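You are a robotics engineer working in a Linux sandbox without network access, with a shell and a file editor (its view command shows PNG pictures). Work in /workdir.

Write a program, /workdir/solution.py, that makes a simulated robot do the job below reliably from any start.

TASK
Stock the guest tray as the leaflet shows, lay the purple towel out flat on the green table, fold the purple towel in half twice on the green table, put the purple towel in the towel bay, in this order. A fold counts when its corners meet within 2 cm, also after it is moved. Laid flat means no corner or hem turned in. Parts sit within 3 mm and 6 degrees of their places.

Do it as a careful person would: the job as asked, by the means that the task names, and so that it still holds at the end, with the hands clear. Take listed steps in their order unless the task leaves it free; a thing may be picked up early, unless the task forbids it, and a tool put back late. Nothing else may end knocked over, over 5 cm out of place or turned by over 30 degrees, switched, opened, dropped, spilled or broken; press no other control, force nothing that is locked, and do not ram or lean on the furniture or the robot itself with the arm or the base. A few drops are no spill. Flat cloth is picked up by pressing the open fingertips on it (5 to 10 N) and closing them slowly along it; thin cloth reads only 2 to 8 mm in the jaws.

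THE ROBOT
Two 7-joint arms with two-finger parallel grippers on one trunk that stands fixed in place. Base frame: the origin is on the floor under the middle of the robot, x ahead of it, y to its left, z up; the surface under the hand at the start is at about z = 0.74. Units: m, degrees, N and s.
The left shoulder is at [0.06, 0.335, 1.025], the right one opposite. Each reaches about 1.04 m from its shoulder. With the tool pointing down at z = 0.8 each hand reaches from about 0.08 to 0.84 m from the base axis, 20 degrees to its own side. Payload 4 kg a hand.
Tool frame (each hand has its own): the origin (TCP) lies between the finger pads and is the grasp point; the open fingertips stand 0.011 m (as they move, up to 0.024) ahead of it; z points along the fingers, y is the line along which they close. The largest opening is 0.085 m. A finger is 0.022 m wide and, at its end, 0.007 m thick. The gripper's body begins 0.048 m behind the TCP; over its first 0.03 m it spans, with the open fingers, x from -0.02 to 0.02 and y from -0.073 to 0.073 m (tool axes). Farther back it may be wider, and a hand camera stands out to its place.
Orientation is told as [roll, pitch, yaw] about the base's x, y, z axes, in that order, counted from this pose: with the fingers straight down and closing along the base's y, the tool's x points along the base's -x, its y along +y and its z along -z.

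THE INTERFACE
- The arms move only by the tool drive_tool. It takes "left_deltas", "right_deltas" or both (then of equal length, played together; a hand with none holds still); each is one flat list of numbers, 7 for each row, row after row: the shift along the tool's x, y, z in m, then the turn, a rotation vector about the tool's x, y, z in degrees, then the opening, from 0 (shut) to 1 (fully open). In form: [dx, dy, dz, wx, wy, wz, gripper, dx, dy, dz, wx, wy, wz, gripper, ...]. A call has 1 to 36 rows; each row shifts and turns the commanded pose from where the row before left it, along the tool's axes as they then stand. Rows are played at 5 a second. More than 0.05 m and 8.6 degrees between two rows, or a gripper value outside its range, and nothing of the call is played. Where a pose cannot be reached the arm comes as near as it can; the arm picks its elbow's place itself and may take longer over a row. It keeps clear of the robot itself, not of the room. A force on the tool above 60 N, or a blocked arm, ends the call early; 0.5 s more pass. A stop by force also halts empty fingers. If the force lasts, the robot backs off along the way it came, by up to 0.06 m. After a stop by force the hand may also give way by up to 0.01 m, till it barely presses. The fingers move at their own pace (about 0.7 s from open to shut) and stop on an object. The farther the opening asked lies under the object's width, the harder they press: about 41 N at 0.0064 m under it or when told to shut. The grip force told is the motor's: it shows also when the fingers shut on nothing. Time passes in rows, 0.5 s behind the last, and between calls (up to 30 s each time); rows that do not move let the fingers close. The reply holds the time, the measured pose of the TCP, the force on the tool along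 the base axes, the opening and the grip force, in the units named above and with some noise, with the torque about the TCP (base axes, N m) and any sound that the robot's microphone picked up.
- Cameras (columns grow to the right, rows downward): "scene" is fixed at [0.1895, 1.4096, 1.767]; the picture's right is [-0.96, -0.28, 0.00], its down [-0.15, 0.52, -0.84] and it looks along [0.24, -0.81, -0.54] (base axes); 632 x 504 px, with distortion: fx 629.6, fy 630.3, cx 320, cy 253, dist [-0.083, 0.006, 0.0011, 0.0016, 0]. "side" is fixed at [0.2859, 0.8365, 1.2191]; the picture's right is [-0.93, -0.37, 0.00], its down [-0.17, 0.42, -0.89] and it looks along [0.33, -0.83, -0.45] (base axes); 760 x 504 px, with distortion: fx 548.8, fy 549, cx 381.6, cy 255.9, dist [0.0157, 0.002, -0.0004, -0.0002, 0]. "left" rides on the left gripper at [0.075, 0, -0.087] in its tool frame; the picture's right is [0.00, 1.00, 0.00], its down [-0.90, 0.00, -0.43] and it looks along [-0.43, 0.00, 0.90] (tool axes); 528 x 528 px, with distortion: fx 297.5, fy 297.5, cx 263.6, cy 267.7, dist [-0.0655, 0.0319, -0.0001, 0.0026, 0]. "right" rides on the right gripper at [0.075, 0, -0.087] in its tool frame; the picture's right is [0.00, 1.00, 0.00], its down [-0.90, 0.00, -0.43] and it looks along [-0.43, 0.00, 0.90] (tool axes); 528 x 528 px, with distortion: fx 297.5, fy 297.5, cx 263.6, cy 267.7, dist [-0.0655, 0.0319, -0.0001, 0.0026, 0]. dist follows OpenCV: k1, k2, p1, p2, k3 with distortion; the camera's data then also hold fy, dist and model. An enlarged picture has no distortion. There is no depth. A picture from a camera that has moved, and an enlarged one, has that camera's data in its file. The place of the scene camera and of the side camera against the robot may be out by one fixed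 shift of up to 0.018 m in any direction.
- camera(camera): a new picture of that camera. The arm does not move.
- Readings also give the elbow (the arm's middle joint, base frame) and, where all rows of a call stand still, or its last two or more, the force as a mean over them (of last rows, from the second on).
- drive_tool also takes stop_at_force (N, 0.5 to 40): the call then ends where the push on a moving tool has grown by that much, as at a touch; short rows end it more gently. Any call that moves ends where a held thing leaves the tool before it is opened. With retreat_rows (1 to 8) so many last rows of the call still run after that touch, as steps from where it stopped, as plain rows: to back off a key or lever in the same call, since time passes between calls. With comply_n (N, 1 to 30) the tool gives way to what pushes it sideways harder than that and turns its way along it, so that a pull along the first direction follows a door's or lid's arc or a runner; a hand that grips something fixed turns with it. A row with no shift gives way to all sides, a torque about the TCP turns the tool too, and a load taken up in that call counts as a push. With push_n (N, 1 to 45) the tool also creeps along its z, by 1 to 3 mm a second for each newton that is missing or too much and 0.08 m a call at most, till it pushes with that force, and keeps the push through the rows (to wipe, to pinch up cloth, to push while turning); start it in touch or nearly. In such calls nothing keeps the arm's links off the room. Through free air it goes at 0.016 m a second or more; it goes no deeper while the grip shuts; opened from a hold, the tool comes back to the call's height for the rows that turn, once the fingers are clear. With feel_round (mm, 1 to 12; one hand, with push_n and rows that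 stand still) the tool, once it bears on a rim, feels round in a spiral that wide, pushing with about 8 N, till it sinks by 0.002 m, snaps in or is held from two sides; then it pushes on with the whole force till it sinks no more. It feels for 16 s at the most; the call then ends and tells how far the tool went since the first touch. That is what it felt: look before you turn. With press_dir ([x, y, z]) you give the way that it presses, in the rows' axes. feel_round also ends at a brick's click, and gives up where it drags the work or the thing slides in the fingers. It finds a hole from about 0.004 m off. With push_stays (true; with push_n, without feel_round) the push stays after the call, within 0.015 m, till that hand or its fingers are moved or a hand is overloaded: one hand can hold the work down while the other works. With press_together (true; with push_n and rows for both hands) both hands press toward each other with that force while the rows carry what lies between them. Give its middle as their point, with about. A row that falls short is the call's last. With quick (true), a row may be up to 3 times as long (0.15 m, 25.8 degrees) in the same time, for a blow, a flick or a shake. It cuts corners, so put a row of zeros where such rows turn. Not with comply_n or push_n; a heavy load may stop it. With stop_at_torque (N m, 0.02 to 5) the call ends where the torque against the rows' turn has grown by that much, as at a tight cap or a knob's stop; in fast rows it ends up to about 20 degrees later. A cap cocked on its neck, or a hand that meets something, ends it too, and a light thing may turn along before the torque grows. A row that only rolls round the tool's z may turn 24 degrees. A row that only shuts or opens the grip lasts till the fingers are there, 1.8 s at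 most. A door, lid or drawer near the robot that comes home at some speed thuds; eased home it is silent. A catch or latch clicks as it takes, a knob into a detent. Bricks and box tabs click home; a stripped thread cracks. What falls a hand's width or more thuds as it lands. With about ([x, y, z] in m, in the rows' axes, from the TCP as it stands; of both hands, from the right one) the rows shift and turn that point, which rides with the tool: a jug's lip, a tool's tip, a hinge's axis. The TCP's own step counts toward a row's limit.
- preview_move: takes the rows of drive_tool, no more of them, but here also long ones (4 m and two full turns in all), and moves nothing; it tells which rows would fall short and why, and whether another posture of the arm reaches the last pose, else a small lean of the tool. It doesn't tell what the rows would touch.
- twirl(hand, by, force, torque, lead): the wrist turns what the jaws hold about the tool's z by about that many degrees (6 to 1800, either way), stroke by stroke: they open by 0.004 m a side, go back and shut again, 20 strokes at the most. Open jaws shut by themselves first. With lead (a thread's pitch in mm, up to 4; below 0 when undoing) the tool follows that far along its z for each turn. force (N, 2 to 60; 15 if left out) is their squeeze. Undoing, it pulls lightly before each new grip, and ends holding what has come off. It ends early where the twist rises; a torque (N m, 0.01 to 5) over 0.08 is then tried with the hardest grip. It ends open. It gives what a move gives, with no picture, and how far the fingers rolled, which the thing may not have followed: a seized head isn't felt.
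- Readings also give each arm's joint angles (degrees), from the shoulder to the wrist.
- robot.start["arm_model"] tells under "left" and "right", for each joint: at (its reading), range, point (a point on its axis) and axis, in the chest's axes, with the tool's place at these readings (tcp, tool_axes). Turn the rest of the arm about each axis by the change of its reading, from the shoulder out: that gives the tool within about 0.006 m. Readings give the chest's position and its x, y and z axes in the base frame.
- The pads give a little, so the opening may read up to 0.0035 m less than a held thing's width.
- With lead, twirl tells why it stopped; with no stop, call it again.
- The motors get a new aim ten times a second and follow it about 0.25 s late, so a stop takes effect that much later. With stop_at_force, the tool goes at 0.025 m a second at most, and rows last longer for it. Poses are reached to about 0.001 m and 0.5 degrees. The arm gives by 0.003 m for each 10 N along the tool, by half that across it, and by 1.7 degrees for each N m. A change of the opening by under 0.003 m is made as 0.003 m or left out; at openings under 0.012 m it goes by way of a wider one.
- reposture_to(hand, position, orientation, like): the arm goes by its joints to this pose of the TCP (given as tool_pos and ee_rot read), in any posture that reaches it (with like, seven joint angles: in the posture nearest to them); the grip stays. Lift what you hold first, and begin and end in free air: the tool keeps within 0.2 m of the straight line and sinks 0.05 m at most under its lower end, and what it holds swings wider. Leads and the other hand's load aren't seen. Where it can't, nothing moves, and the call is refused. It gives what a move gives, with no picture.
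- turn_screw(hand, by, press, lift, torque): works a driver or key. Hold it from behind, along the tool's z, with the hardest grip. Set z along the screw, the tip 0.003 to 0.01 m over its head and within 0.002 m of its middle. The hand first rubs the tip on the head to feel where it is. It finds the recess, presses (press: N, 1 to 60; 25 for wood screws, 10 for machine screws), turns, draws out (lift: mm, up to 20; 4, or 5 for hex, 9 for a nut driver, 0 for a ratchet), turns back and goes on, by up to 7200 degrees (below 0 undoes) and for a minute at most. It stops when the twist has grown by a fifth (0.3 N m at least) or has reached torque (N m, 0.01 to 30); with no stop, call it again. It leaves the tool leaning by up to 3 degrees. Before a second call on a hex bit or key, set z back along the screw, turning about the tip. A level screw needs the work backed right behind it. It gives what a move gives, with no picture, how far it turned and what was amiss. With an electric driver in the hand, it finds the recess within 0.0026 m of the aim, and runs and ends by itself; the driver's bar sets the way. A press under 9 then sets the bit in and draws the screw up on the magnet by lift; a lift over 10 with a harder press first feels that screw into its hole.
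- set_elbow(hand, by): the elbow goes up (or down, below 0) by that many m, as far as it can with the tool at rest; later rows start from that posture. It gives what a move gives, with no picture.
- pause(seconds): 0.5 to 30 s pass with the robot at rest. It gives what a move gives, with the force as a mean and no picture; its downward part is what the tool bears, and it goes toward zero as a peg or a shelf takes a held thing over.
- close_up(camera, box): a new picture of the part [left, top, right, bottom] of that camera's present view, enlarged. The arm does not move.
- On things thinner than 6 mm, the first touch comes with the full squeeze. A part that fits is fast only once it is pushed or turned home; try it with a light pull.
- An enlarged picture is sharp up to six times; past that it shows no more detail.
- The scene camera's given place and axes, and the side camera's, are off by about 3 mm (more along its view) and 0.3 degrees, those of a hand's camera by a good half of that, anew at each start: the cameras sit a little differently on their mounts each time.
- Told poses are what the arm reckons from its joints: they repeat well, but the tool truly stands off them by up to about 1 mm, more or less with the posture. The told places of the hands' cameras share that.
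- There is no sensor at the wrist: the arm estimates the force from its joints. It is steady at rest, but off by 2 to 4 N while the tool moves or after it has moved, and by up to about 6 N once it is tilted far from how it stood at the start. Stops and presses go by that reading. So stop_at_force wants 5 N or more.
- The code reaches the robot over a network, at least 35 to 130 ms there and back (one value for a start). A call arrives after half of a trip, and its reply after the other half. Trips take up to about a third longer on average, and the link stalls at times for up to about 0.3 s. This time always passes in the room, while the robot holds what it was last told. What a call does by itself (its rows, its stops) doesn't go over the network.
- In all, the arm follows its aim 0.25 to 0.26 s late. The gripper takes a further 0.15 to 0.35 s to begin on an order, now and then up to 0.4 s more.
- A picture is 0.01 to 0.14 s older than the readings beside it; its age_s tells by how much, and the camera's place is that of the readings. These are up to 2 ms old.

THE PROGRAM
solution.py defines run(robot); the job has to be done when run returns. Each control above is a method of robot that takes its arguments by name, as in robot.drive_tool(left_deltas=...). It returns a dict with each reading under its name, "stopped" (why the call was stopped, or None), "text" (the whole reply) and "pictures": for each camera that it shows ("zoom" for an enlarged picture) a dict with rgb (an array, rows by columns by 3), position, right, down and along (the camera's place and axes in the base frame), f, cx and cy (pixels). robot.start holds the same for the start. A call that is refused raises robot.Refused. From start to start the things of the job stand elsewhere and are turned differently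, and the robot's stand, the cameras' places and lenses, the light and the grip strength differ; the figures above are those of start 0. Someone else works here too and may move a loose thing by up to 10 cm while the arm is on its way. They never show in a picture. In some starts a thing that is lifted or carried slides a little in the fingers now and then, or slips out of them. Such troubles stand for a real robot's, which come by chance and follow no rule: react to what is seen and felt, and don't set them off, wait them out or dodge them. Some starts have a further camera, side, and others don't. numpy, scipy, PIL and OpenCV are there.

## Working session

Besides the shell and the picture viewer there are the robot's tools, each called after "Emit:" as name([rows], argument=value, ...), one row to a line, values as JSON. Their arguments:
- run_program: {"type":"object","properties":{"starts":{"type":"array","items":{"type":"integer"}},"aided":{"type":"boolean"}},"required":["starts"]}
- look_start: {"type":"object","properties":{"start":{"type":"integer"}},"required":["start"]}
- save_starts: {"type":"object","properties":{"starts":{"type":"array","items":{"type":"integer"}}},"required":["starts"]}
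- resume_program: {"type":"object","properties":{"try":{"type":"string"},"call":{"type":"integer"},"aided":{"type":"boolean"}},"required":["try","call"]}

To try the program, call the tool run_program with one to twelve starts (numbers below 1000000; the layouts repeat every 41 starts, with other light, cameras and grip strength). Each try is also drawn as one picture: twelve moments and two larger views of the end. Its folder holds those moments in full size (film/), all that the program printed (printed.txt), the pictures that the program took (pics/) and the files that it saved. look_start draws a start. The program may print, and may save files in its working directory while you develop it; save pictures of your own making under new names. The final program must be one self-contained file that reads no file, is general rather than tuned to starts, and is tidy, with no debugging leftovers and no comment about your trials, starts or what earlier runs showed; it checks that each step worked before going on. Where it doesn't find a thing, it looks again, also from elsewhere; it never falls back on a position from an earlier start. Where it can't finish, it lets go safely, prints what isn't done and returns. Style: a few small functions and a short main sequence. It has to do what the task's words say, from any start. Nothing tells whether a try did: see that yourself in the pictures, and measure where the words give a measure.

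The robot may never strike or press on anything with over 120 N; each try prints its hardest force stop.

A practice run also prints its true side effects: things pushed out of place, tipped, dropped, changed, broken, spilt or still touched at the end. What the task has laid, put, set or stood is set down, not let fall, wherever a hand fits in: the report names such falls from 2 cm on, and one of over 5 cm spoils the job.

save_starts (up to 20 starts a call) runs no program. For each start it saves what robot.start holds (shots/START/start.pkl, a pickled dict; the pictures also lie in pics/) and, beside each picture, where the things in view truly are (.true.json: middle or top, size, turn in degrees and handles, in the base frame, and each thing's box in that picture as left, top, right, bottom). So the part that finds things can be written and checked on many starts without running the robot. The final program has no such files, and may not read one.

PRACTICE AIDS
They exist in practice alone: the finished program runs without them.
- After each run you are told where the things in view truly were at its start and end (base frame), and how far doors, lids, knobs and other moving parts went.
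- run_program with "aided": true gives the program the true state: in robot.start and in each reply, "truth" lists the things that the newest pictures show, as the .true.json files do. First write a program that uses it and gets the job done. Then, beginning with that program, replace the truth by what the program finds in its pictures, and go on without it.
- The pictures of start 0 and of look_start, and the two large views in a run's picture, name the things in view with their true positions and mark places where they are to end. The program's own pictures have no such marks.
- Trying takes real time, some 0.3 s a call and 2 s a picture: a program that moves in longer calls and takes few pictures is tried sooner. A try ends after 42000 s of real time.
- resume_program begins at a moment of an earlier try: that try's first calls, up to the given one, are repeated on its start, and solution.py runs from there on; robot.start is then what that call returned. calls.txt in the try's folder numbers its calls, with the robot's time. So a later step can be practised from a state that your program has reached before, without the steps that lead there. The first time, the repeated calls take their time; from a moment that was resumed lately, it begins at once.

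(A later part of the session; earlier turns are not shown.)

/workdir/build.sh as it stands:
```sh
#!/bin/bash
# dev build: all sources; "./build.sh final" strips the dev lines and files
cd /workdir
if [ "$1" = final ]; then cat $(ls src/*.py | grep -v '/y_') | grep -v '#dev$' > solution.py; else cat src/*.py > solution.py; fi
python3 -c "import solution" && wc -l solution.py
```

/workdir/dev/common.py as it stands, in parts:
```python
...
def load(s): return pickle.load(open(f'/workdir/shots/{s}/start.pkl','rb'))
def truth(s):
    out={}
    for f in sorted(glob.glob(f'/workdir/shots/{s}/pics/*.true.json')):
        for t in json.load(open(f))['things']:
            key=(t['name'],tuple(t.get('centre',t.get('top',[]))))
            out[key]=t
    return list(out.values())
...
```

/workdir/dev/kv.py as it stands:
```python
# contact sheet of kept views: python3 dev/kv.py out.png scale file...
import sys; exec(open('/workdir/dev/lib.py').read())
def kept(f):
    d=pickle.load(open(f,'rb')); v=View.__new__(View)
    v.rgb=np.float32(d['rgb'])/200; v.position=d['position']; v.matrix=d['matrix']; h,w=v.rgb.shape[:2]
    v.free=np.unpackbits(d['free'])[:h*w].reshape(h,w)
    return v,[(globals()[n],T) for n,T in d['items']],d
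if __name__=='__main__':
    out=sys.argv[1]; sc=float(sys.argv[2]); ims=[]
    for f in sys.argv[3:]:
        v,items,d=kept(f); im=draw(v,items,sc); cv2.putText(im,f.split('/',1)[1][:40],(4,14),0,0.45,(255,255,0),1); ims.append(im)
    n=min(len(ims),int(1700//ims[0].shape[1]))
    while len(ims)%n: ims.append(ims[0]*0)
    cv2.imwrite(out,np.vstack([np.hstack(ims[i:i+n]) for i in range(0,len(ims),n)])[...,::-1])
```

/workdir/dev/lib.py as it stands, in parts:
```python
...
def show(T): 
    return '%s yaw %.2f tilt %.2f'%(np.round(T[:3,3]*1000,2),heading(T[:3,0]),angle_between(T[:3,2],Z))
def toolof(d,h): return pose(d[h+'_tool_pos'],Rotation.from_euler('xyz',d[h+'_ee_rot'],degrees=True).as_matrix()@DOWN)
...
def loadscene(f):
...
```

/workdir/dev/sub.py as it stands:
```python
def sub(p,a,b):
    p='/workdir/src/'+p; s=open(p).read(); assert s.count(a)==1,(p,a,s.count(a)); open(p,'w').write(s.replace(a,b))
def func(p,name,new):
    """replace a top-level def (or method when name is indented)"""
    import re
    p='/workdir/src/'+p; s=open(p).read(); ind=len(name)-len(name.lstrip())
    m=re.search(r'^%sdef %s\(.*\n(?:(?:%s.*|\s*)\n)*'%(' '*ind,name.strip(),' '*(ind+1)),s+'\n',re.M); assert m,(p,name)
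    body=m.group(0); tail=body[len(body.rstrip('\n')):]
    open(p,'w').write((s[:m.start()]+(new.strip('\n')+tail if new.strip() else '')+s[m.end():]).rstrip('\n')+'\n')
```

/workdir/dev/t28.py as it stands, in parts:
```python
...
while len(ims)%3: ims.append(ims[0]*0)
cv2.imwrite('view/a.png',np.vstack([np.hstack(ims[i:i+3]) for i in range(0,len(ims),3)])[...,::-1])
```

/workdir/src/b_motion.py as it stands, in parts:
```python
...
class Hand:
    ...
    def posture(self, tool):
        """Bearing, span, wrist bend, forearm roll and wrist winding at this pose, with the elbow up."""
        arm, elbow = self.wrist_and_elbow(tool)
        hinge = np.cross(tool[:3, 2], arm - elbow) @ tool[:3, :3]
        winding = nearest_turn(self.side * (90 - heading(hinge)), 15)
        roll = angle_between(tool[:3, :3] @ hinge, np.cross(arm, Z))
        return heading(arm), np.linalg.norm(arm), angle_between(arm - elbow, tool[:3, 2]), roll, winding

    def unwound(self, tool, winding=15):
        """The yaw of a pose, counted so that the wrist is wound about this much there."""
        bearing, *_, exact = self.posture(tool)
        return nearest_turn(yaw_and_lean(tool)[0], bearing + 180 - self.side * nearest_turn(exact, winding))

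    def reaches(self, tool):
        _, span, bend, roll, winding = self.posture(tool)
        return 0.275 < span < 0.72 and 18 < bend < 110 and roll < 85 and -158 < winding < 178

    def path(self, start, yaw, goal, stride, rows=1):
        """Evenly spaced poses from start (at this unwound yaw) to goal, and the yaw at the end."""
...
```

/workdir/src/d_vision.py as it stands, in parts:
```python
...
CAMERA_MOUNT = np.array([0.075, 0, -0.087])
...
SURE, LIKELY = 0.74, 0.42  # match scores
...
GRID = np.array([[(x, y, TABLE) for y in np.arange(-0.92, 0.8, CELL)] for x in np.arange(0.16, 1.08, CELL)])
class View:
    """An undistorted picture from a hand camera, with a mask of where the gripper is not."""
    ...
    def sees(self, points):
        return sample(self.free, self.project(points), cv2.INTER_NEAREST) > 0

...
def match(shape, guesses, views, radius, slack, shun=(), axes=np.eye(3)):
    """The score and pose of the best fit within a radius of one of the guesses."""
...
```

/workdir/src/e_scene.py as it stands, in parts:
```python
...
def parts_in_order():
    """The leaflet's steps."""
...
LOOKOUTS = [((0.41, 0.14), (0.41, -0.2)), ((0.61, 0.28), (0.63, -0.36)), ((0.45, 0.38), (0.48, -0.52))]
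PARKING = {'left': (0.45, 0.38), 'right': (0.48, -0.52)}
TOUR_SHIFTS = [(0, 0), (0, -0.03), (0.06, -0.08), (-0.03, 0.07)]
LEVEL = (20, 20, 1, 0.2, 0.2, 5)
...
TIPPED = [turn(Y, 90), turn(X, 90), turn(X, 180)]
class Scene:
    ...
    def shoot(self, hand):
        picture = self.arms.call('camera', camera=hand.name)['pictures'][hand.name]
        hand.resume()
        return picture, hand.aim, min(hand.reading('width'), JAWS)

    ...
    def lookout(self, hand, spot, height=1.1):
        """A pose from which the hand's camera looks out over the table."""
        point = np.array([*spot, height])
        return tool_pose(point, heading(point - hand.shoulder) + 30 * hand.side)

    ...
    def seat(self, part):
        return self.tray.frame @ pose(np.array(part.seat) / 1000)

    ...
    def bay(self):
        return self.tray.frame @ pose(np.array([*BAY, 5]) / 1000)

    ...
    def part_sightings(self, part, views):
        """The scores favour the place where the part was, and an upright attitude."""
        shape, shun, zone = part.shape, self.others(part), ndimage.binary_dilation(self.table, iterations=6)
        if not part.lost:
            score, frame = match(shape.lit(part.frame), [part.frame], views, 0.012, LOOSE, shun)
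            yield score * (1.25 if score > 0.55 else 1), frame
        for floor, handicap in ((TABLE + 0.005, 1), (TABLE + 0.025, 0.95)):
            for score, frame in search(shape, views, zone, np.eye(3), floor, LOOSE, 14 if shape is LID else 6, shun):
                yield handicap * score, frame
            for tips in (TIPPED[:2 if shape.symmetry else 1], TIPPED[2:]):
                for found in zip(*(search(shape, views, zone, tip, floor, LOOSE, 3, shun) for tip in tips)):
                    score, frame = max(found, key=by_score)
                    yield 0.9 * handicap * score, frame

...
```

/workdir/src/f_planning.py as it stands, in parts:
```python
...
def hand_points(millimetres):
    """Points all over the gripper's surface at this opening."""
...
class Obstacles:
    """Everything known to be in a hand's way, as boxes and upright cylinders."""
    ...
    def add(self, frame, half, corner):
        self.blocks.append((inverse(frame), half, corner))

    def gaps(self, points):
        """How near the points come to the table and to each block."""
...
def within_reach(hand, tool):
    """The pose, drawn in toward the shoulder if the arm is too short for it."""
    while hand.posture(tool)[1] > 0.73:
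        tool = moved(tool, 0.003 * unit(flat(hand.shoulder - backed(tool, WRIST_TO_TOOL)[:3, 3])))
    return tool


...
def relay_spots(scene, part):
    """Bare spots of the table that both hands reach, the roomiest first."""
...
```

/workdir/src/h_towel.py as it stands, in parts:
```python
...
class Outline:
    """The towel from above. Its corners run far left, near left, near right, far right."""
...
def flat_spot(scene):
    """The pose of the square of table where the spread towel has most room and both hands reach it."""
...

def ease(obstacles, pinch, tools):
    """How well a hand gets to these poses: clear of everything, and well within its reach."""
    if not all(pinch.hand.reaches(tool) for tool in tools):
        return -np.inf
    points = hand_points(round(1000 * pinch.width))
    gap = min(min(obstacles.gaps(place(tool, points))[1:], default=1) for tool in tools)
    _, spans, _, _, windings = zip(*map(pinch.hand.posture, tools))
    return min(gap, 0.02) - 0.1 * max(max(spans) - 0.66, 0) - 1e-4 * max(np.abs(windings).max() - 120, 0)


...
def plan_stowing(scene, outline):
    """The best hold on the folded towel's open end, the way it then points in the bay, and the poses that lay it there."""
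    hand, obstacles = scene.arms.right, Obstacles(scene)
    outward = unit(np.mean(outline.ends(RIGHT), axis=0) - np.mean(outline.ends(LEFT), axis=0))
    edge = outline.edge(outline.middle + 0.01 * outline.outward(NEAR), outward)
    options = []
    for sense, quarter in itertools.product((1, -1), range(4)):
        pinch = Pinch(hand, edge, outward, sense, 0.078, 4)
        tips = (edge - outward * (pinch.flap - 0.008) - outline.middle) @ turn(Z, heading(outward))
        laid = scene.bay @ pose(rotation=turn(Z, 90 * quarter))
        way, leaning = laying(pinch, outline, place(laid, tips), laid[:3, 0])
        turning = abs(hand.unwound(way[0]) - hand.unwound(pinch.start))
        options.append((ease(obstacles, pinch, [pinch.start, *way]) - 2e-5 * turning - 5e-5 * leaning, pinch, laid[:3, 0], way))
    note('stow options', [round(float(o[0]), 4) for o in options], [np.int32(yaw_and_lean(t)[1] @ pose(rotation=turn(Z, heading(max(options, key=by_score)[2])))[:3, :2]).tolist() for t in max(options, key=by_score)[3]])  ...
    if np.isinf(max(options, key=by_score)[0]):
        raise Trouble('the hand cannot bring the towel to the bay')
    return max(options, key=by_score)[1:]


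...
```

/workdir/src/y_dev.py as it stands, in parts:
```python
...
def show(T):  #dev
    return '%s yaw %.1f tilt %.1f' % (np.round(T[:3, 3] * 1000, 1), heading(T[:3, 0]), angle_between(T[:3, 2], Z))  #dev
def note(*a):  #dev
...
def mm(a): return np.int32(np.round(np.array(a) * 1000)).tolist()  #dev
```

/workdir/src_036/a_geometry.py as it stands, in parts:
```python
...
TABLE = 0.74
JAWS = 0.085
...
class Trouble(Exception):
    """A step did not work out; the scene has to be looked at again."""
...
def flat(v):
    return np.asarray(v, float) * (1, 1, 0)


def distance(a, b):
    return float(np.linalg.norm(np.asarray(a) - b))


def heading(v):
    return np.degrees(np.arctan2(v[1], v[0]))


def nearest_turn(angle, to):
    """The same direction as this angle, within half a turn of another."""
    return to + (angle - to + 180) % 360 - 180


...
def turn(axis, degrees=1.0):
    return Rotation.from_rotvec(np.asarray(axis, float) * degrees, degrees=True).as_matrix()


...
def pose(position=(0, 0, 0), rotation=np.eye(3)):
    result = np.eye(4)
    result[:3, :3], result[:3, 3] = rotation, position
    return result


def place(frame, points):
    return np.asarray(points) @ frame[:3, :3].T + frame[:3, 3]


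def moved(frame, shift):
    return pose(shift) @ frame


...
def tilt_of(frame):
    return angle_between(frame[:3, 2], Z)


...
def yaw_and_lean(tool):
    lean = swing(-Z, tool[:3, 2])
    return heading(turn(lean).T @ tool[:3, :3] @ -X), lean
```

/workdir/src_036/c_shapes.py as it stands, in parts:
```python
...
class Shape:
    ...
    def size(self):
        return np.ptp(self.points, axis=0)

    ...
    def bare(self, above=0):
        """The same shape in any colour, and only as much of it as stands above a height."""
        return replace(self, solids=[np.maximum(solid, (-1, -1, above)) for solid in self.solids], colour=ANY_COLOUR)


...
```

```bash
cd /workdir && cat > dev/t34.py <<'E'
import sys; sys.path.insert(0,'dev')
from lib import *
from kv import kept
P={p.name.replace(' ',''):p for p in parts_in_order()}
rows={}
for f in sorted(glob.glob('runs/03[56]_start*/v*_check0.pkl')):
    v,items,d=kept(f); views=[v,kept(f.replace('check0','check1'))[0]]; part=P[f.split('_')[-2]]; home=items[0][1]
    deep=part.depth>0.01; shape,cocked=part.shape.bare(above=part.depth*deep),1 if deep else 4
    s,F=match(shape,[home],views,0.003,(2,2,0.5,0.5,0.5,3))
    r,G=match(shape,[moved(home,Z*part.depth*k) for k in ((0,1) if deep else (0,.5,1))],views,0.005,(3,3,2,cocked,cocked,3))
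    ts=[t for t in d['truth'] or [] if 'centre' in t and 'size' in t and abs(t['size'][0]-part.shape.size[0])<0.0016 and abs(t['size'][2]-part.shape.size[2])<0.002]
    m=place(home,part.shape.middle); t=min(ts,key=lambda t:distance(m,t['centre'])); e=t['centre']-m
    H=G if r>s+0.06 else F; off=place(H,shape.middle)-place(home,shape.middle)
    ok=max(s,r if r>s+.06 else 0)>LIKELY and tilt_of(H)<4.5 and np.linalg.norm(flat(off))<0.004 and off[2]<0.4*part.depth
    good=np.linalg.norm(e)<0.0035 and t['tilt']<4
    rows.setdefault(part.name,[]).append((s,r-s))
    if not ok or not good or r>s+0.03: print(f[5:],'seated %.2f free %.2f'%(s,r),'off',mm(off),'tilt %.1f'%tilt_of(H),'ok',ok,'| true',mm(e),t['tilt'])
for k,v in rows.items(): print(k,len(v),np.round(np.percentile(np.array(v)[:,0],(0,10,50)),2))
E
timeout 560 python3 dev/t34.py
```

```text
035_start24/v274_lid_check0.pkl seated 0.14 free 0.16 off [-3, 2, 0] tilt 0.0 ok False | true [0, 2, -65] 12
035_start24/v324_lid_check0.pkl seated 0.13 free 0.14 off [-5, 2, 0] tilt 0.0 ok False | true [1, -1, -66] 7
036_start24/v083_lid_check0.pkl seated 0.60 free 0.65 off [2, 0, 0] tilt 0.4 ok True | true [1, 1, -1] 0
036_start3/v069_lid_check0.pkl seated 0.59 free 0.62 off [1, 0, 0] tilt 0.2 ok True | true [1, 0, -1] 0
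036_start7/v094_lid_check0.pkl seated 0.57 free 0.61 off [1, 0, 0] tilt 0.2 ok True | true [1, 0, -1] 0
036_start7/v465_shampoo_check0.pkl seated 0.59 free 0.64 off [1, 0, 0] tilt 0.1 ok True | true [-2, 0, 0] 180
cup 13 [0.74 0.77 0.79]
lid 15 [0.13 0.31 0.69]
toothbrush box 27 [0.74 0.77 0.82]
soap dish 12 [0.85 0.85 0.89]
soap 13 [0.92 0.93 0.94]
shampoo 13 [0.59 0.89 0.91]
body wash 11 [0.81 0.81 0.84]
```

```bash
cd /workdir && python3 - <<'E'
import sys; sys.path.insert(0,'dev')
from sub import *
sub('e_scene.py','''            for tips in (TIPPED[:2 if shape.symmetry else 1], TIPPED[2:]):''','''            for tips, odds in ((TIPPED[:2 if shape.symmetry else 1], 0.9), (TIPPED[2:], 0.75)):''')
sub('e_scene.py','yield 0.9 * handicap * score, frame','yield odds * handicap * score, frame')
E
cat > dev/t35.py <<'E'
import sys; sys.path.insert(0,'dev')
from lib import *
sc=loadscene('runs/036_start27/s043.pkl'); d=load(0); ims=[]
for shift in TOUR_SHIFTS:
    n=np.zeros(GRID.shape[:2])
    for spots in LOOKOUTS:
        for h,spot in zip(sc.arms.hands,spots):
            T=within_reach(h,sc.lookout(h,np.add(spot,shift))); p=dict(d['pictures'][h.name]); R=T[:3,:3]@toolof(d,h.name)[:3,:3].T
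            for k in('right','down','along'): p[k]=R@np.array(p[k])
            v=View(p,T,JAWS,CAMERA_MOUNT); n+=v.sees(GRID+0.03*Z)&v.sees(GRID)
    im=np.uint8(np.clip(n,0,3)*80)[...,None].repeat(3,2); im[sc.table&~ndimage.binary_erosion(sc.table)]=(0,255,0)
    for p in sc.parts: im[np.linalg.norm(flat(GRID-p.middle),axis=-1)<0.012]=(255,0,0)
    ims.append(im[::-1,::-1])
im=np.vstack([np.hstack(ims[:2]),np.hstack(ims[2:])]); cv2.imwrite('view/a.png',cv2.resize(im,None,fx=1.5,fy=1.5)[...,::-1])
E
python3 dev/t35.py
```

```text
(no output)
```

View /workdir/view/a.png

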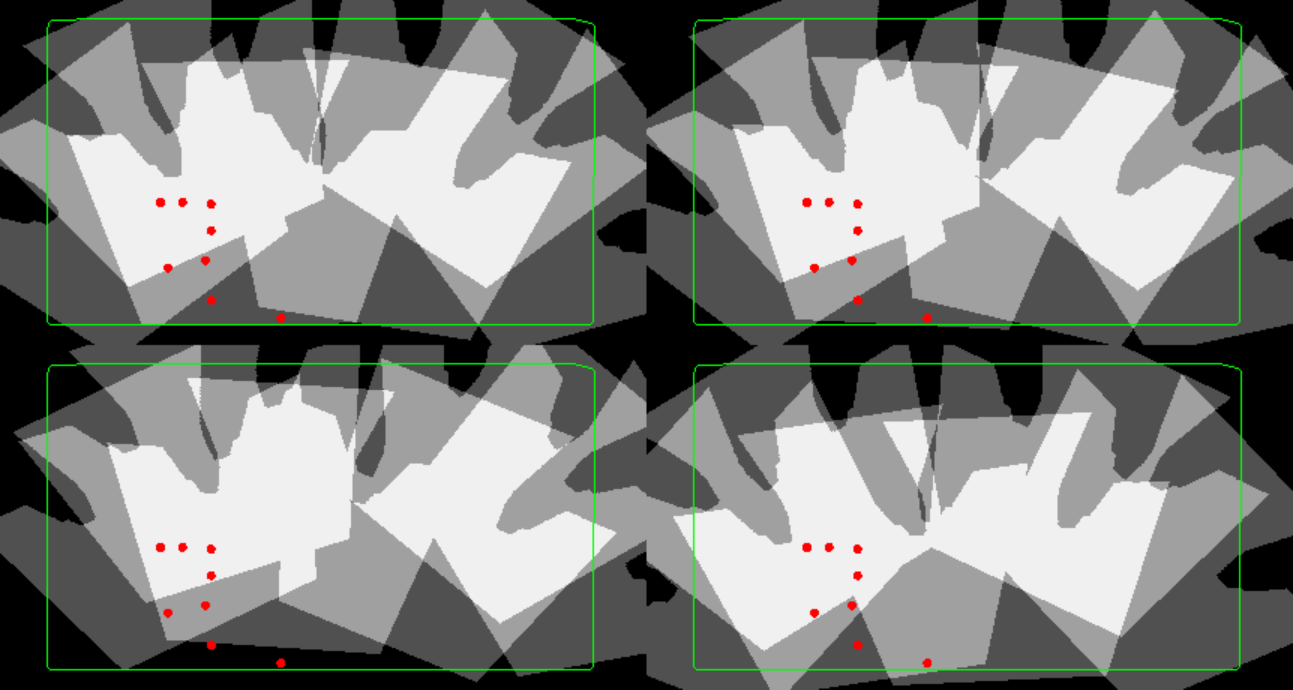

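```bash
cd /workdir && python3 - <<'E'
import sys; sys.path.insert(0,'dev')
from sub import *
sub('e_scene.py','(0.06, -0.08)','(0.02, -0.08)')
E
cat > dev/t36.py <<'E'
import sys; sys.path.insert(0,'dev')
from lib import *
sc=loadscene('runs/036_start10/s011.pkl'); sc.board.frame=sc.leaflet.frame=None; sc.holders=[]
for s in range(41):
    T={t['name']:t for t in truth(s)} if isinstance(truth(s),list) else truth(s)
    t=T['guest tray']
    if s==0: print(t)
    cup=T['green rinsing cup']
    sc.tray.frame=pose((*t['centre'][:2],TABLE),turn(Z,t['yaw']))
    for p in sc.parts: p.frame=sc.seat(p); p.seated=True
    c=np.array([min(max(t['centre'][0]-0.15,0.36),0.55),t['centre'][1]+0.3,TABLE]); h=0.082
    cs=c+np.array([(h,h,0),(-h,h,0),(-h,-h,0),(h,-h,0)]); rim=np.vstack([np.linspace(a,b,160) for a,b in zip(cs,np.roll(cs,-1,0))])
    o=Outline(cs,0.026,rim)
    try:
        pinch,on,way=plan_stowing(sc,o)
        A=turn(Z,heading(on))[:,:2]
        print(s,'bay',mm(sc.bay[:2,3]),'dist %.3f'%np.linalg.norm(flat(sc.bay[:3,3]-pinch.hand.shoulder)),'onward vs radial %.0f'%nearest_turn(heading(on)-heading(sc.bay[:3,3]-pinch.hand.shoulder),0),'turn %.0f'%(pinch.hand.unwound(way[0])-pinch.hand.unwound(pinch.start)),[np.int32(np.round(yaw_and_lean(w)[1]@A)).tolist() for w in way],'ease %.4f'%ease(Obstacles(sc),pinch,way))
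    except Trouble as e: print(s,e)
E
python3 dev/t36.py 2>&1 | cut -c1-250
```

```text
{'name': 'guest tray', 'centre': [0.596, -0.404, 0.753], 'size': [0.21, 0.35, 0.026], 'yaw': 20.0, 'tilt': 0, 'foot_top_z': [0.74, 0.766], 'box': [410, 164, 509, 226]}
0 bay [620, -470] dist 0.576 onward vs radial -56 turn 20 [[0, 10], [0, 10], [0, 10], [0, 10]] ease 0.0200
1 bay [709, -479] dist 0.665 onward vs radial -64 turn 13 [[0, 10], [0, 10], [0, 10], [0, 10]] ease 0.0165
2 the hand cannot bring the towel to the bay
3 bay [508, -522] dist 0.485 onward vs radial -86 turn -19 [[0, 10], [0, 10], [0, 10], [0, 10]] ease 0.0200
4 bay [556, -470] dist 0.514 onward vs radial -54 turn 21 [[0, 10], [0, 10], [0, 10], [0, 10]] ease 0.0200
5 bay [659, -583] dist 0.648 onward vs radial -54 turn 14 [[0, 10], [0, 10], [0, 10], [0, 10]] ease 0.0169
6 bay [494, -447] dist 0.448 onward vs radial -75 turn 1 [[0, 10], [0, 10], [0, 10], [0, 10]] ease 0.0200
7 bay [572, -517] dist 0.543 onward vs radial -63 turn 7 [[0, 10], [0, 10], [0, 10], [0, 10]] ease 0.0200
8 bay [553, -484] dist 0.515 onward vs radial -47 turn 26 [[0, 10], [0, 10], [0, 10], [0, 10]] ease 0.0200
9 bay [609, -600] dist 0.610 onward vs radial -112 turn -48 [[0, 10], [0, 10], [0, 10], [0, 10]] ease 0.0200
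10 bay [765, -648] dist 0.771 onward vs radial -127 turn -61 [[0, 35], [0, 35], [0, 20], [0, 15]] ease 0.0135
11 the hand cannot bring the towel to the bay
12 bay [624, -619] dist 0.631 onward vs radial -109 turn -46 [[0, 10], [0, 10], [0, 10], [0, 10]] ease 0.0200
13 bay [754, -444] dist 0.703 onward vs radial -93 turn -12 [[0, 10], [0, 10], [0, 10], [0, 10]] ease 0.0141
14 bay [649, -489] dist 0.609 onward vs radial -82 turn -7 [[0, 10], [0, 10], [0, 10], [0, 10]] ease 0.0200
15 bay [788, -632] dist 0.786 onward vs radial 151 turn -141 [[0, 35], [0, 35], [0, 20], [0, 15]] ease 0.0097
16 bay [629, -323] dist 0.569 onward vs radial -104 turn -13 [[0, 10], [0, 10], [0, 10], [0, 10]] ease 0.0200
17 bay [546, -501] dist 0.514 onward vs radial -66 turn 5 [[0, 10], [0, 10], [0, 10], [0, 10]] ease 0.0200
18 bay [639, -440] dist 0.589 onward vs radial -99 turn -19 [[0, 10], [0, 10], [0, 10], [0, 10]] ease 0.0200
19 the hand cannot bring the towel to the bay
20 bay [537, -581] dist 0.537 onward vs radial -104 turn -41 [[0, 10], [0, 10], [0, 10], [0, 10]] ease 0.0200
21 bay [611, -481] dist 0.570 onward vs radial -115 turn -40 [[0, 10], [0, 10], [0, 10], [0, 10]] ease 0.0200
22 bay [489, -571] dist 0.489 onward vs radial -34 turn 27 [[0, 10], [0, 10], [0, 10], [0, 10]] ease 0.0200
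23 bay [566, -406] dist 0.511 onward vs radial -116 turn -34 [[0, 10], [0, 10], [0, 10], [0, 10]] ease 0.0200
24 bay [601, -312] dist 0.542 onward vs radial -98 turn -6 [[0, 10], [0, 10], [0, 10], [0, 10]] ease 0.0200
25 the hand cannot bring the towel to the bay
26 the hand cannot bring the towel to the bay
27 the hand cannot bring the towel to the bay
28 the hand cannot bring the towel to the bay
29 the hand cannot bring the towel to the bay
30 bay [584, -542] dist 0.563 onward vs radial -33 turn 35 [[0, 10], [0, 10], [0, 10], [0, 10]] ease 0.0200
31 bay [601, -435] dist 0.550 onward vs radial -71 turn 8 [[0, 10], [0, 10], [0, 10], [0, 10]] ease 0.0200
32 the hand cannot bring the towel to the bay
33 bay [599, -642] dist 0.620 onward vs radial -82 turn -22 [[0, 10], [0, 10], [0, 10], [0, 10]] ease 0.0200
34 bay [687, -538] dist 0.659 onward vs radial -93 turn -21 [[0, 10], [0, 10], [0, 10], [0, 10]] ease 0.0183
35 bay [812, -443] dist 0.760 onward vs radial -156 turn -74 [[0, 25], [0, 25], [0, 15], [0, 10]] ease 0.0146
36 bay [615, -621] dist 0.624 onward vs radial -115 turn -52 [[0, 10], [0, 10], [0, 10], [0, 10]] ease 0.0200
37 bay [581, -526] dist 0.555 onward vs radial -78 turn -8 [[0, 10], [0, 10], [0, 10], [0, 10]] ease 0.0200
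38 the hand cannot bring the towel to the bay
39 bay [699, -363] dist 0.640 onward vs radial -88 turn -1 [[0, 10], [0, 10], [0, 10], [0, 10]] ease 0.0200
40 bay [800, -420] dist 0.744 onward vs radial -158 turn -75 [[0, 25], [0, 20], [0, 10], [0, 10]] ease 0.0142
```

```bash
cd /workdir && python3 - <<'E'
import sys; sys.path.insert(0,'dev')
from sub import *
func('h_towel.py','ease','''
def ease(obstacles, pinch, tools):
    """How well a hand gets to these poses: clear of everything, and well within its reach."""
    points = hand_points(round(1000 * pinch.width))
    gap = min(min(obstacles.gaps(place(tool, points))[1:], default=1) for tool in tools)
    _, spans, _, _, windings = zip(*map(pinch.hand.posture, tools))
    strain = 0.1 * max(max(spans) - 0.66, 0) + 1e-4 * max(np.abs(windings).max() - 120, 0)
    return min(gap, 0.02) - strain - sum(not pinch.hand.reaches(tool) for tool in tools)
''')
sub('h_towel.py','''    if np.isinf(max(options, key=by_score)[0]):
        raise Trouble('the hand cannot bring the towel to the bay')
''','')
E
cat > dev/t37.py <<'E'
import sys; sys.path.insert(0,'dev')
from lib import *
for f in sorted(glob.glob('runs/03[456]_start*/s011.pkl')):
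    sc=loadscene(f)
    for p in sc.parts: p.frame=sc.seat(p); p.seated=True
    F=flat_spot(sc); c=place(F,(-0.08,-0.08,0)); h=0.082
    cs=c+np.array([(h,h,0),(-h,h,0),(-h,-h,0),(h,-h,0)])@F[:3,:3].T; rim=np.vstack([np.linspace(a,b,160) for a,b in zip(cs,np.roll(cs,-1,0))])
    o=Outline(cs,0.026,rim); pinch,on,way=plan_stowing(sc,o)
    print(f[5:17],show(F),np.round(pinch.hand.posture(pinch.start),2),'ease %.4f'%ease(Obstacles(sc),pinch,[pinch.start]+way),[mm(s[:2]) for s in relay_spots(sc,sc.parts[0])],'edge',mm(GRID[sc.table][:,0].min()))
E
python3 dev/t37.py | cut -c1-220
```

```text
034_start0/s [504.  48. 740.] yaw 0.00 tilt 0.00 [ 30.32   0.41  23.2   19.62 -12.48] ease 0.0200 [[448, 16], [444, 76], [460, -160]] edge 312
034_start10/ [ 568. -136.  740.] yaw 10.00 tilt 0.00 [ 1.28  0.45 33.93 15.75 21.99] ease 0.0127 [[492, -116], [492, -56], [476, -176]] edge 360
034_start13/ [504. -32. 740.] yaw 0.00 tilt 0.00 [19.74  0.38 20.76 24.01  2.65] ease 0.0141 [[456, -184], [428, -8], [428, -68]] edge 304
034_start20/ [504. -64. 740.] yaw 0.00 tilt 0.00 [15.03  0.37 20.35 25.19  8.59] ease 0.0200 [[408, 28], [396, -40], [400, -228]] edge 308
034_start4/s [504. -48. 740.] yaw 0.00 tilt 0.00 [17.41  0.37 20.52 24.66  5.66] ease 0.0200 [[456, -16], [456, 44], [444, -76]] edge 312
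034_start5/s [504. -56. 740.] yaw 0.00 tilt 0.00 [16.23  0.37 20.42 24.94  7.14] ease 0.0171 [[428, -76], [456, 144], [428, -16]] edge 308
034_start8/s [504. -40. 740.] yaw 0.00 tilt 0.00 [18.59  0.38 20.63 24.35  4.16] ease 0.0200 [[456, -4], [448, -64], [452, 56]] edge 312
035_start0/s [504.  48. 740.] yaw 0.00 tilt 0.00 [ 30.32   0.41  23.2   19.62 -12.48] ease 0.0200 [[448, 16], [444, 76], [444, -44]] edge 312
035_start10/ [ 568. -136.  740.] yaw 10.00 tilt 0.00 [ 1.28  0.45 33.93 15.75 21.99] ease 0.0127 [[492, -112], [480, -172], [492, -52]] edge 360
035_start11/ [456. -72. 740.] yaw 0.00 tilt 0.00 [15.88  0.32 14.64 35.68 18.73] ease -0.9800 [[488, 84], [428, 108], [548, 60]] edge 260
035_start13/ [504. -32. 740.] yaw 0.00 tilt 0.00 [19.74  0.38 20.76 24.01  2.65] ease 0.0141 [[456, -184], [432, -32], [424, 28]] edge 304
035_start15/ [552. -88. 740.] yaw 0.00 tilt 0.00 [10.02  0.41 26.07 20.08  8.04] ease 0.0095 [[516, 88], [576, 80], [428, -140]] edge 360
035_start20/ [504. -64. 740.] yaw 0.00 tilt 0.00 [15.03  0.37 20.35 25.19  8.59] ease 0.0200 [[408, 24], [396, -40], [404, -228]] edge 308
035_start24/ [592.   8. 740.] yaw 0.00 tilt 0.00 [20.7   0.47 32.3  15.56 -7.68] ease 0.0099 [[504, 144], [484, 84], [504, -140]] edge 412
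036_start10/ [ 568. -136.  740.] yaw 10.00 tilt 0.00 [ 1.28  0.45 33.93 15.75 21.99] ease 0.0127 [[488, -144], [492, -84], [488, -24]] edge 360
036_start15/ [552. -88. 740.] yaw 0.00 tilt 0.00 [10.02  0.41 26.07 20.08  8.04] ease 0.0095 [[532, 84], [428, -140], [428, -80]] edge 360
036_start2/s [ 456. -112.  740.] yaw 0.00 tilt 0.00 [ 8.74  0.31 14.69 36.67 26.92] ease -0.9800 [[392, -72], [396, -12], [376, -132]] edge 260
036_start24/ [592.   8. 740.] yaw 0.00 tilt 0.00 [20.7   0.47 32.3  15.56 -7.68] ease 0.0095 [[504, 140], [484, 80], [504, -140]] edge 408
036_start27/ [408.   0. 740.] yaw 0.00 tilt 0.00 [31.65  0.31 10.7  44.63 12.17] ease -0.9800 [[504, 144], [312, 28], [440, 148]] edge 212
036_start3/s [ 456. -112.  740.] yaw 0.00 tilt 0.00 [ 8.74  0.31 14.69 36.67 26.92] ease -0.9800 [[508, 44], [568, 24], [448, 52]] edge 260
036_start7/s [560. -72. 740.] yaw 0.00 tilt 0.00 [11.98  0.42 27.08 19.22  5.12] ease 0.0200 [[508, 92], [484, -136], [468, -76]] edge 360
```

```bash
cd /workdir && ./build.sh
```

```text
1894 solution.py
```

Emit:
run_program(starts=[34,35,26,39,36,30,27], aided=true)

```text
start 34: the program ran to its end; ended at 429 s after 260 calls; force stops 0; side effects: none; picture: runs/037_start34/film.png
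truly, at the start (base frame, m): guest tray middle [0.712, -0.473, 0.753], turned -21.0 degrees; green rinsing cup middle [0.619, 0.408, 0.784], turned -95.0 degrees; green cup lid middle [0.53, 0.415, 0.761], turned -95.0 degrees; shampoo bottle middle [0.401, 0.25, 0.783], turned 98.0 degrees; body wash bottle middle [0.62, 0.292, 0.79], turned -95.0 degrees; white soap dish middle [0.414, 0.333, 0.754], turned -19.0 degrees; yellow soap bar middle [0.447, 0.429, 0.759], turned 78.0 degrees; toothbrush box middle [0.706, 0.421, 0.827], turned -95.0 degrees; toothbrush box middle [0.701, 0.361, 0.827], turned -95.0 degrees; purple towel middle [0.55, 0.011, 0.754], its own corners [[0.671, 0.14, 0.743], [0.423, 0.176, 0.744], [0.441, -0.116, 0.743], [0.641, -0.157, 0.758]], 62% lying open; green table top [0.77, 0.0, 0.74], turned -90.0 degrees; towel bay top [0.687, -0.538, 0.745], turned -21.0 degrees; grey parts board middle [0.58, 0.356, 0.753], turned -95.0 degrees
truly, at the end (base frame, m): guest tray middle [0.702, -0.461, 0.753], turned -16.0 degrees; green rinsing cup middle [0.68, -0.314, 0.791], turned -97.0 degrees; green cup lid middle [0.68, -0.314, 0.836], turned -90.0 degrees; shampoo bottle middle [0.401, 0.25, 0.783], turned 98.0 degrees; body wash bottle middle [0.62, 0.292, 0.79], turned -95.0 degrees; white soap dish middle [0.414, 0.333, 0.754], turned -19.0 degrees; yellow soap bar middle [0.447, 0.429, 0.759], turned 78.0 degrees; toothbrush box middle [0.75, -0.324, 0.826], turned -16.0 degrees; toothbrush box middle [0.412, -0.212, 0.752], turned 178.0 degrees; purple towel middle [0.55, 0.011, 0.754], its own corners [[0.671, 0.14, 0.743], [0.423, 0.176, 0.744], [0.441, -0.116, 0.743], [0.641, -0.157, 0.758]], 62% lying open; green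 table top [0.77, 0.0, 0.74], turned -90.0 degrees; towel bay top [0.683, -0.528, 0.745], turned -16.0 degrees; grey parts board middle [0.58, 0.356, 0.753], turned -95.0 degrees
truly, parts that move: brown carton left bottom flap turns from 90 (shut) to 0 (open) degrees: 0 at the start, 0 to 0 on the way, 0 at the end; brown carton front bottom flap turns from 90 (shut) to 0 (open) degrees: 0 at the start, 0 to 0 on the way, 0 at the end; brown carton right bottom flap turns from 90 (shut) to 0 (open) degrees: -0 at the start, -0 to -0 on the way, -0 at the end; brown carton back bottom flap turns from 90 (shut) to 0 (open) degrees: 0 at the start, 0 to 0 on the way, 0 at the end
Trouble: the toothbrush box would not go into its seat
Trouble: the tray is no longer where it was
Trouble: neither hand can get at the toothbrush box
Trouble: neither hand can get at the toothbrush box
Trouble: neither hand can get at the toothbrush box
Trouble: neither hand can get at the toothbrush box
Trouble: neither hand can get at the toothbrush box
Stopped (too many attempts). Not done: seat the toothbrush box; seat the soap dish; seat the soap; seat the shampoo; seat the body wash; lay the towel flat and fold it; fold the towel again; put the towel in the bay

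start 35: the program ran to its end; ended at 512 s after 364 calls; force stops 0; side effects: none; picture: runs/037_start35/film.png
truly, at the start (base frame, m): guest tray middle [0.745, -0.462, 0.753], turned 106.0 degrees; green rinsing cup middle [0.412, 0.356, 0.784], turned -70.0 degrees; green cup lid middle [0.499, 0.355, 0.761], turned -87.0 degrees; shampoo bottle middle [0.675, 0.248, 0.79], turned -87.0 degrees; body wash bottle middle [0.605, 0.245, 0.79], turned -87.0 degrees; white soap dish middle [0.434, 0.249, 0.756], turned 37.0 degrees; yellow soap bar middle [0.524, 0.256, 0.759], turned -87.0 degrees; toothbrush box middle [0.673, 0.383, 0.827], turned -87.0 degrees; toothbrush box middle [0.676, 0.323, 0.827], turned -87.0 degrees; purple towel middle [0.568, -0.036, 0.754], its own corners [[0.662, 0.114, 0.743], [0.411, 0.1, 0.744], [0.486, -0.182, 0.743], [0.69, -0.184, 0.758]], 63% lying open; green table top [0.77, -0.05, 0.74], turned -90.0 degrees; towel bay top [0.812, -0.442, 0.745], turned 106.0 degrees; grey parts board middle [0.557, 0.303, 0.753], turned -87.0 degrees
truly, at the end (base frame, m): guest tray middle [0.745, -0.462, 0.753], turned 106.0 degrees; green rinsing cup middle [0.633, -0.559, 0.791], turned -71.0 degrees; green cup lid middle [0.633, -0.558, 0.836], turned -101.0 degrees; shampoo bottle middle [0.675, 0.248, 0.79], turned -87.0 degrees; body wash bottle middle [0.605, 0.245, 0.79], turned -87.0 degrees; white soap dish middle [0.434, 0.249, 0.756], turned 37.0 degrees; yellow soap bar middle [0.524, 0.256, 0.759], turned -87.0 degrees; toothbrush box middle [0.605, -0.49, 0.825], turned -73.0 degrees; toothbrush box middle [0.499, 0.147, 0.82], turned -75.0 degrees; purple towel middle [0.568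, -0.036, 0.754], its own corners [[0.662, 0.114, 0.743], [0.411, 0.1, 0.744], [0.486, -0.182, 0.743], [0.69, -0.184, 0.758]], 63% lying open; green table top [0.77, -0.05, 0.74], turned -90.0 degrees; towel bay top [0.812, -0.442, 0.745], turned 106.0 degrees; grey parts board middle [0.557, 0.303, 0.753], turned -87.0 degrees
truly, parts that move: brown carton left bottom flap turns from 90 (shut) to 0 (open) degrees: 0 at the start, 0 to 0 on the way, 0 at the end; brown carton front bottom flap turns from 90 (shut) to 0 (open) degrees: 0 at the start, 0 to 0 on the way, 0 at the end; brown carton back bottom flap turns from 90 (shut) to 0 (open) degrees: 0 at the start, 0 to 0 on the way, 0 at the end; brown carton right bottom flap turns from 90 (shut) to 0 (open) degrees: -0 at the start, -0 to -0 on the way, -0 at the end
Trouble: the toothbrush box would not go into its seat
Trouble: the right hand fell short
Trouble: the left hand fell short
Trouble: the toothbrush box would not go into its seat
Trouble: the toothbrush box would not go into its seat
Trouble: the right hand fell short
Stopped (too many attempts). Not done: seat the toothbrush box; seat the soap dish; seat the soap; seat the shampoo; seat the body wash; lay the towel flat and fold it; fold the towel again; put the towel in the bay

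start 26: the program ran to its end; ended at 649 s after 328 calls; force stops 0; side effects: none; picture: runs/037_start26/film.png
truly, at the start (base frame, m): guest tray middle [0.502, -0.534, 0.753], turned -32.0 degrees; green rinsing cup middle [0.453, 0.31, 0.784], turned -90.0 degrees; green cup lid middle [0.363, 0.311, 0.761], turned -90.0 degrees; shampoo bottle middle [0.532, 0.194, 0.79], turned -90.0 degrees; body wash bottle middle [0.462, 0.195, 0.79], turned -90.0 degrees; white soap dish middle [0.27, 0.297, 0.756], turned 31.0 degrees; yellow soap bar middle [0.301, 0.146, 0.758], turned -143.0 degrees; toothbrush box middle [0.538, 0.329, 0.827], turned -90.0 degrees; toothbrush box middle [0.538, 0.269, 0.827], turned -90.0 degrees; purple towel middle [0.475, -0.119, 0.754], its own corners [[0.584, 0.02, 0.743], [0.333, 0.032, 0.744], [0.378, -0.256, 0.743], [0.581, -0.279, 0.758]], 63% lying open; green table top [0.62, -0.1, 0.74], turned -90.0 degrees; towel bay top [0.465, -0.593, 0.745], turned -32.0 degrees; grey parts board middle [0.418, 0.255, 0.753], turned -90.0 degrees
truly, at the end (base frame, m): guest tray middle [0.502, -0.534, 0.753], turned -32.0 degrees; green rinsing cup middle [0.52, -0.387, 0.791], turned -84.0 degrees; green cup lid middle [0.519, -0.386, 0.836], turned -97.0 degrees; shampoo bottle middle [0.549, -0.485, 0.788], turned -30.0 degrees; body wash bottle middle [0.6, -0.517, 0.788], turned -32.0 degrees; white soap dish middle [0.487, -0.447, 0.769], turned -31.0 degrees; yellow soap bar middle [0.487, -0.448, 0.776], turned 148.0 degrees; toothbrush box middle [0.587, -0.419, 0.825], turned -31.0 degrees; toothbrush box middle [0.637, -0.45, 0.825], turned -32.0 degrees; purple towel middle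 [0.468, -0.593, 0.757], its own corners [[0.36, -0.621, 0.757], [0.364, -0.613, 0.767], [0.368, -0.61, 0.748], [0.362, -0.618, 0.752]], 27% lying open; green table top [0.62, -0.1, 0.74], turned -90.0 degrees; towel bay top [0.465, -0.593, 0.745], turned -32.0 degrees; grey parts board middle [0.418, 0.255, 0.753], turned -90.0 degrees

start 39: the program ran to its end; ended at 625 s after 337 calls; force stops 0; side effects: none; picture: runs/037_start39/film.png
truly, at the start (base frame, m): guest tray middle [0.629, -0.362, 0.753], turned 89.0 degrees; green rinsing cup middle [0.456, 0.401, 0.784], turned -92.0 degrees; green cup lid middle [0.298, 0.457, 0.76], turned 54.0 degrees; shampoo bottle middle [0.532, 0.284, 0.79], turned -92.0 degrees; body wash bottle middle [0.462, 0.286, 0.79], turned -92.0 degrees; white soap dish middle [0.272, 0.253, 0.756], turned 164.0 degrees; yellow soap bar middle [0.383, 0.303, 0.759], turned -92.0 degrees; toothbrush box middle [0.541, 0.418, 0.827], turned -92.0 degrees; toothbrush box middle [0.539, 0.358, 0.827], turned -92.0 degrees; purple towel middle [0.508, 0.014, 0.754], its own corners [[0.625, 0.146, 0.743], [0.376, 0.174, 0.744], [0.403, -0.117, 0.743], [0.604, -0.152, 0.758]], 62% lying open; green table top [0.62, 0.0, 0.74], turned -90.0 degrees; towel bay top [0.699, -0.363, 0.745], turned 89.0 degrees; grey parts board middle [0.419, 0.347, 0.753], turned -92.0 degrees; leaflet middle [0.797, 0.042, 0.873], turned -80.0 degrees
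truly, at the end (base frame, m): guest tray middle [0.629, -0.362, 0.753], turned 89.0 degrees; green rinsing cup middle [0.494, -0.422, 0.791], turned -87.0 degrees; green cup lid middle [0.494, -0.423, 0.836], turned 47.0 degrees; shampoo bottle middle [0.563, -0.348, 0.788], turned 90.0 degrees; body wash bottle middle [0.563, -0.285, 0.788], turned 79.0 degrees; white soap dish middle [0.563, -0.42, 0.769], turned 90.0 degrees; yellow soap bar middle [0.563, -0.419, 0.776], turned -90.0 degrees; toothbrush box middle [0.488, -0.289, 0.825], turned -90.0 degrees; toothbrush box middle [0.488, -0.349, 0.825], turned -91.0 degrees; purple towel middle [0.697, -0.372, 0.758], its own corners [[0.622, -0.454, 0.758], [0.631, -0.453, 0.765], [0.627, -0.444, 0.748], [0.623, -0.455, 0.752]], 26% lying open; green table top [0.62, 0.0, 0.74], turned -90.0 degrees; towel bay top [0.699, -0.363, 0.745], turned 89.0 degrees; grey parts board middle [0.419, 0.347, 0.753], turned -92.0 degrees

start 36: the program ran to its end; ended at 761 s after 383 calls; force stops 0; side effects: none; picture: runs/037_start36/film.png
truly, at the start (base frame, m): guest tray middle [0.67, -0.578, 0.753], turned -52.0 degrees; green rinsing cup middle [0.617, 0.264, 0.784], turned -93.0 degrees; green cup lid middle [0.418, 0.284, 0.758], turned 28.0 degrees; shampoo bottle middle [0.691, 0.144, 0.79], turned -93.0 degrees; body wash bottle middle [0.621, 0.148, 0.79], turned -93.0 degrees; white soap dish middle [0.462, 0.172, 0.756], turned -93.0 degrees; yellow soap bar middle [0.542, 0.167, 0.759], turned -93.0 degrees; toothbrush box middle [0.703, 0.279, 0.827], turned -93.0 degrees; toothbrush box middle [0.7, 0.219, 0.827], turned -93.0 degrees; purple towel middle [0.633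, -0.105, 0.754], its own corners [[0.745, 0.032, 0.743], [0.494, 0.049, 0.744], [0.533, -0.24, 0.743], [0.736, -0.267, 0.758]], 63% lying open; green table top [0.77, -0.1, 0.74], turned -90.0 degrees; towel bay top [0.615, -0.621, 0.745], turned -52.0 degrees; grey parts board middle [0.579, 0.21, 0.753], turned -93.0 degrees
truly, at the end (base frame, m): guest tray middle [0.67, -0.578, 0.753], turned -52.0 degrees; green rinsing cup middle [0.736, -0.446, 0.791], turned -105.0 degrees; green cup lid middle [0.737, -0.446, 0.836], turned 60.0 degrees; shampoo bottle middle [0.73, -0.549, 0.788], turned -51.0 degrees; body wash bottle middle [0.769, -0.597, 0.788], turned -60.0 degrees; white soap dish middle [0.686, -0.492, 0.769], turned -52.0 degrees; yellow soap bar middle [0.685, -0.492, 0.776], turned -52.0 degrees; toothbrush box middle [0.825, -0.547, 0.825], turned 128.0 degrees; toothbrush box middle [0.788, -0.5, 0.825], turned -52.0 degrees; purple towel middle [0.615, -0.623, 0.759], its own corners [[0.504, -0.607, 0.756], [0.511, -0.603, 0.764], [0.516, -0.609, 0.748], [0.509, -0.616, 0.752]], 26% lying open; green table top [0.77, -0.1, 0.74], turned -90.0 degrees; towel bay top [0.615, -0.622, 0.745], turned -52.0 degrees; grey parts board middle [0.579, 0.21, 0.753], turned -93.0 degrees
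truly, parts that move: brown carton left bottom flap turns from 90 (shut) to 0 (open) degrees: 0 at the start, 0 to 0 on the way, 0 at the end; brown carton front bottom flap turns from 90 (shut) to 0 (open) degrees: 0 at the start, 0 to 0 on the way, 0 at the end; brown carton right bottom flap turns from 90 (shut) to 0 (open) degrees: -0 at the start, -0 to -0 on the way, -0 at the end; brown carton back bottom flap turns from 90 (shut) to 0 (open) degrees: 0 at the start, 0 to 0 on the way, 0 at the end
Trouble: the tray is no longer where it was
Trouble: the tray is no longer where it was

start 30: the program ran to its end; ended at 799 s after 549 calls; force stops 0; side effects: none; picture: runs/037_start30/film.png
truly, at the start (base frame, m): guest tray middle [0.641, -0.502, 0.753], turned -55.0 degrees; green rinsing cup middle [0.6, 0.342, 0.784], turned -94.0 degrees; green cup lid middle [0.51, 0.348, 0.761], turned -94.0 degrees; shampoo bottle middle [0.427, 0.355, 0.79], turned -4.0 degrees; body wash bottle middle [0.449, 0.44, 0.755], turned -3.0 degrees; white soap dish middle [0.417, 0.264, 0.756], turned 71.0 degrees; yellow soap bar middle [0.523, 0.247, 0.759], turned -94.0 degrees; toothbrush box middle [0.686, 0.356, 0.827], turned -94.0 degrees; toothbrush box middle [0.682, 0.296, 0.827], turned -94.0 degrees; purple towel middle [0.569, -0.049, 0.754], its own corners [[0.7, 0.069, 0.743], [0.455, 0.125, 0.744], [0.45, -0.167, 0.743], [0.646, -0.225, 0.758]], 62% lying open; green table top [0.77, -0.05, 0.74], turned -90.0 degrees; towel bay top [0.584, -0.542, 0.745], turned -55.0 degrees; grey parts board middle [0.561, 0.289, 0.753], turned -94.0 degrees
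truly, at the end (base frame, m): guest tray middle [0.641, -0.502, 0.753], turned -55.0 degrees; green rinsing cup middle [0.718, -0.374, 0.791], turned -112.0 degrees; green cup lid middle [0.717, -0.375, 0.836], turned -107.0 degrees; shampoo bottle middle [0.427, 0.355, 0.79], turned -4.0 degrees; body wash bottle middle [0.449, 0.44, 0.755], turned -2.0 degrees; white soap dish middle [0.417, 0.264, 0.756], turned 71.0 degrees; yellow soap bar middle [0.523, 0.247, 0.759], turned -94.0 degrees; toothbrush box middle [0.686, 0.356, 0.827], turned -94.0 degrees; toothbrush box middle [0.412, -0.011, 0.82], turned -30.0 degrees; purple towel middle [0.569, -0.049, 0.754], its own corners [[0.7, 0.069, 0.743], [0.455, 0.125, 0.744], [0.45, -0.167, 0.743], [0.646, -0.225, 0.758]], 62% lying open; green table top [0.77, -0.05, 0.74], turned -90.0 degrees; towel bay top [0.584, -0.542, 0.745], turned -55.0 degrees; grey parts board middle [0.561, 0.289, 0.753], turned -94.0 degrees
truly, parts that move: brown carton left wall turns from 90 (shut) to 0 (open) degrees: 2 at the start, 2 to 2 on the way, 2 at the end; brown carton left bottom flap turns from 90 (shut) to 0 (open) degrees: 0 at the start, 0 to 0 on the way, 0 at the end; brown carton front bottom flap turns from 90 (shut) to 0 (open) degrees: 0 at the start, 0 to 0 on the way, 0 at the end; brown carton back bottom flap turns from 90 (shut) to 0 (open) degrees: 0 at the start, 0 to 0 on the way, 0 at the end; brown carton right bottom flap turns from 90 (shut) to 0 (open) degrees: -0 at the start, -0 to -0 on the way, -0 at the end; brown carton back wall turns from 90 (shut) to 0 (open) degrees: 178 at the start, 178 to 178 on the way, 178 at the end
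Trouble: the toothbrush box would not go into its seat
Trouble: the toothbrush box would not go into its seat
Trouble: the toothbrush box would not go into its seat
Trouble: the toothbrush box would not go into its seat
Trouble: the toothbrush box would not go into its seat
Trouble: the toothbrush box would not go into its seat
Stopped (too many attempts). Not done: seat the toothbrush box; seat the toothbrush box; seat the soap dish; seat the soap; seat the shampoo; seat the body wash; lay the towel flat and fold it; fold the towel again; put the towel in the bay

start 27: the program ran to its end; ended at 681 s after 370 calls; force stops 0; side effects: none; picture: runs/037_start27/film.png
truly, at the start (base frame, m): guest tray middle [0.469, -0.39, 0.753], turned -104.0 degrees; green rinsing cup middle [0.283, 0.397, 0.784], turned 32.0 degrees; green cup lid middle [0.365, 0.355, 0.761], turned -90.0 degrees; shampoo bottle middle [0.535, 0.24, 0.79], turned -90.0 degrees; body wash bottle middle [0.465, 0.24, 0.79], turned -90.0 degrees; white soap dish middle [0.278, 0.238, 0.756], turned -40.0 degrees; yellow soap bar middle [0.385, 0.255, 0.759], turned -90.0 degrees; toothbrush box middle [0.54, 0.375, 0.827], turned -90.0 degrees; toothbrush box middle [0.54, 0.315, 0.827], turned -90.0 degrees; purple towel middle [0.461, -0.049, 0.754], its own corners [[0.597, 0.065, 0.743], [0.353, 0.128, 0.744], [0.338, -0.163, 0.743], [0.533, -0.227, 0.758]], 63% lying open; green table top [0.62, -0.05, 0.74], turned -90.0 degrees; towel bay top [0.401, -0.374, 0.745], turned -104.0 degrees; grey parts board middle [0.42, 0.3, 0.753], turned -90.0 degrees
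truly, at the end (base frame, m): guest tray middle [0.469, -0.39, 0.753], turned -104.0 degrees; green rinsing cup middle [0.614, -0.362, 0.791], turned 31.0 degrees; green cup lid middle [0.614, -0.362, 0.836], turned -93.0 degrees; shampoo bottle middle [0.53, -0.42, 0.788], turned -103.0 degrees; body wash bottle middle [0.515, -0.479, 0.788], turned -104.0 degrees; white soap dish middle [0.547, -0.35, 0.769], turned 77.0 degrees; yellow soap bar middle [0.546, -0.35, 0.776], turned -104.0 degrees; toothbrush box middle [0.59, -0.494, 0.825], turned -104.0 degrees; toothbrush box middle [0.604, -0.435, 0.825], turned -104.0 degrees; purple towel middle [0.4, -0.373, 0.758], its own corners [[0.304, -0.43, 0.756], [0.306, -0.421, 0.767], [0.308, -0.416, 0.748], [0.308, -0.429, 0.751]], 27% lying open; green table top [0.62, -0.05, 0.74], turned -90.0 degrees; towel bay top [0.401, -0.374, 0.745], turned -104.0 degrees; grey parts board middle [0.42, 0.3, 0.753], turned -90.0 degrees
Trouble: stopped in row 12 (left hand): the held thing left the tool; the commanded pose is now the measured one
Trouble: stopped in row 5 (right hand): the held thing left the tool; the commanded pose is now the measured one
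```

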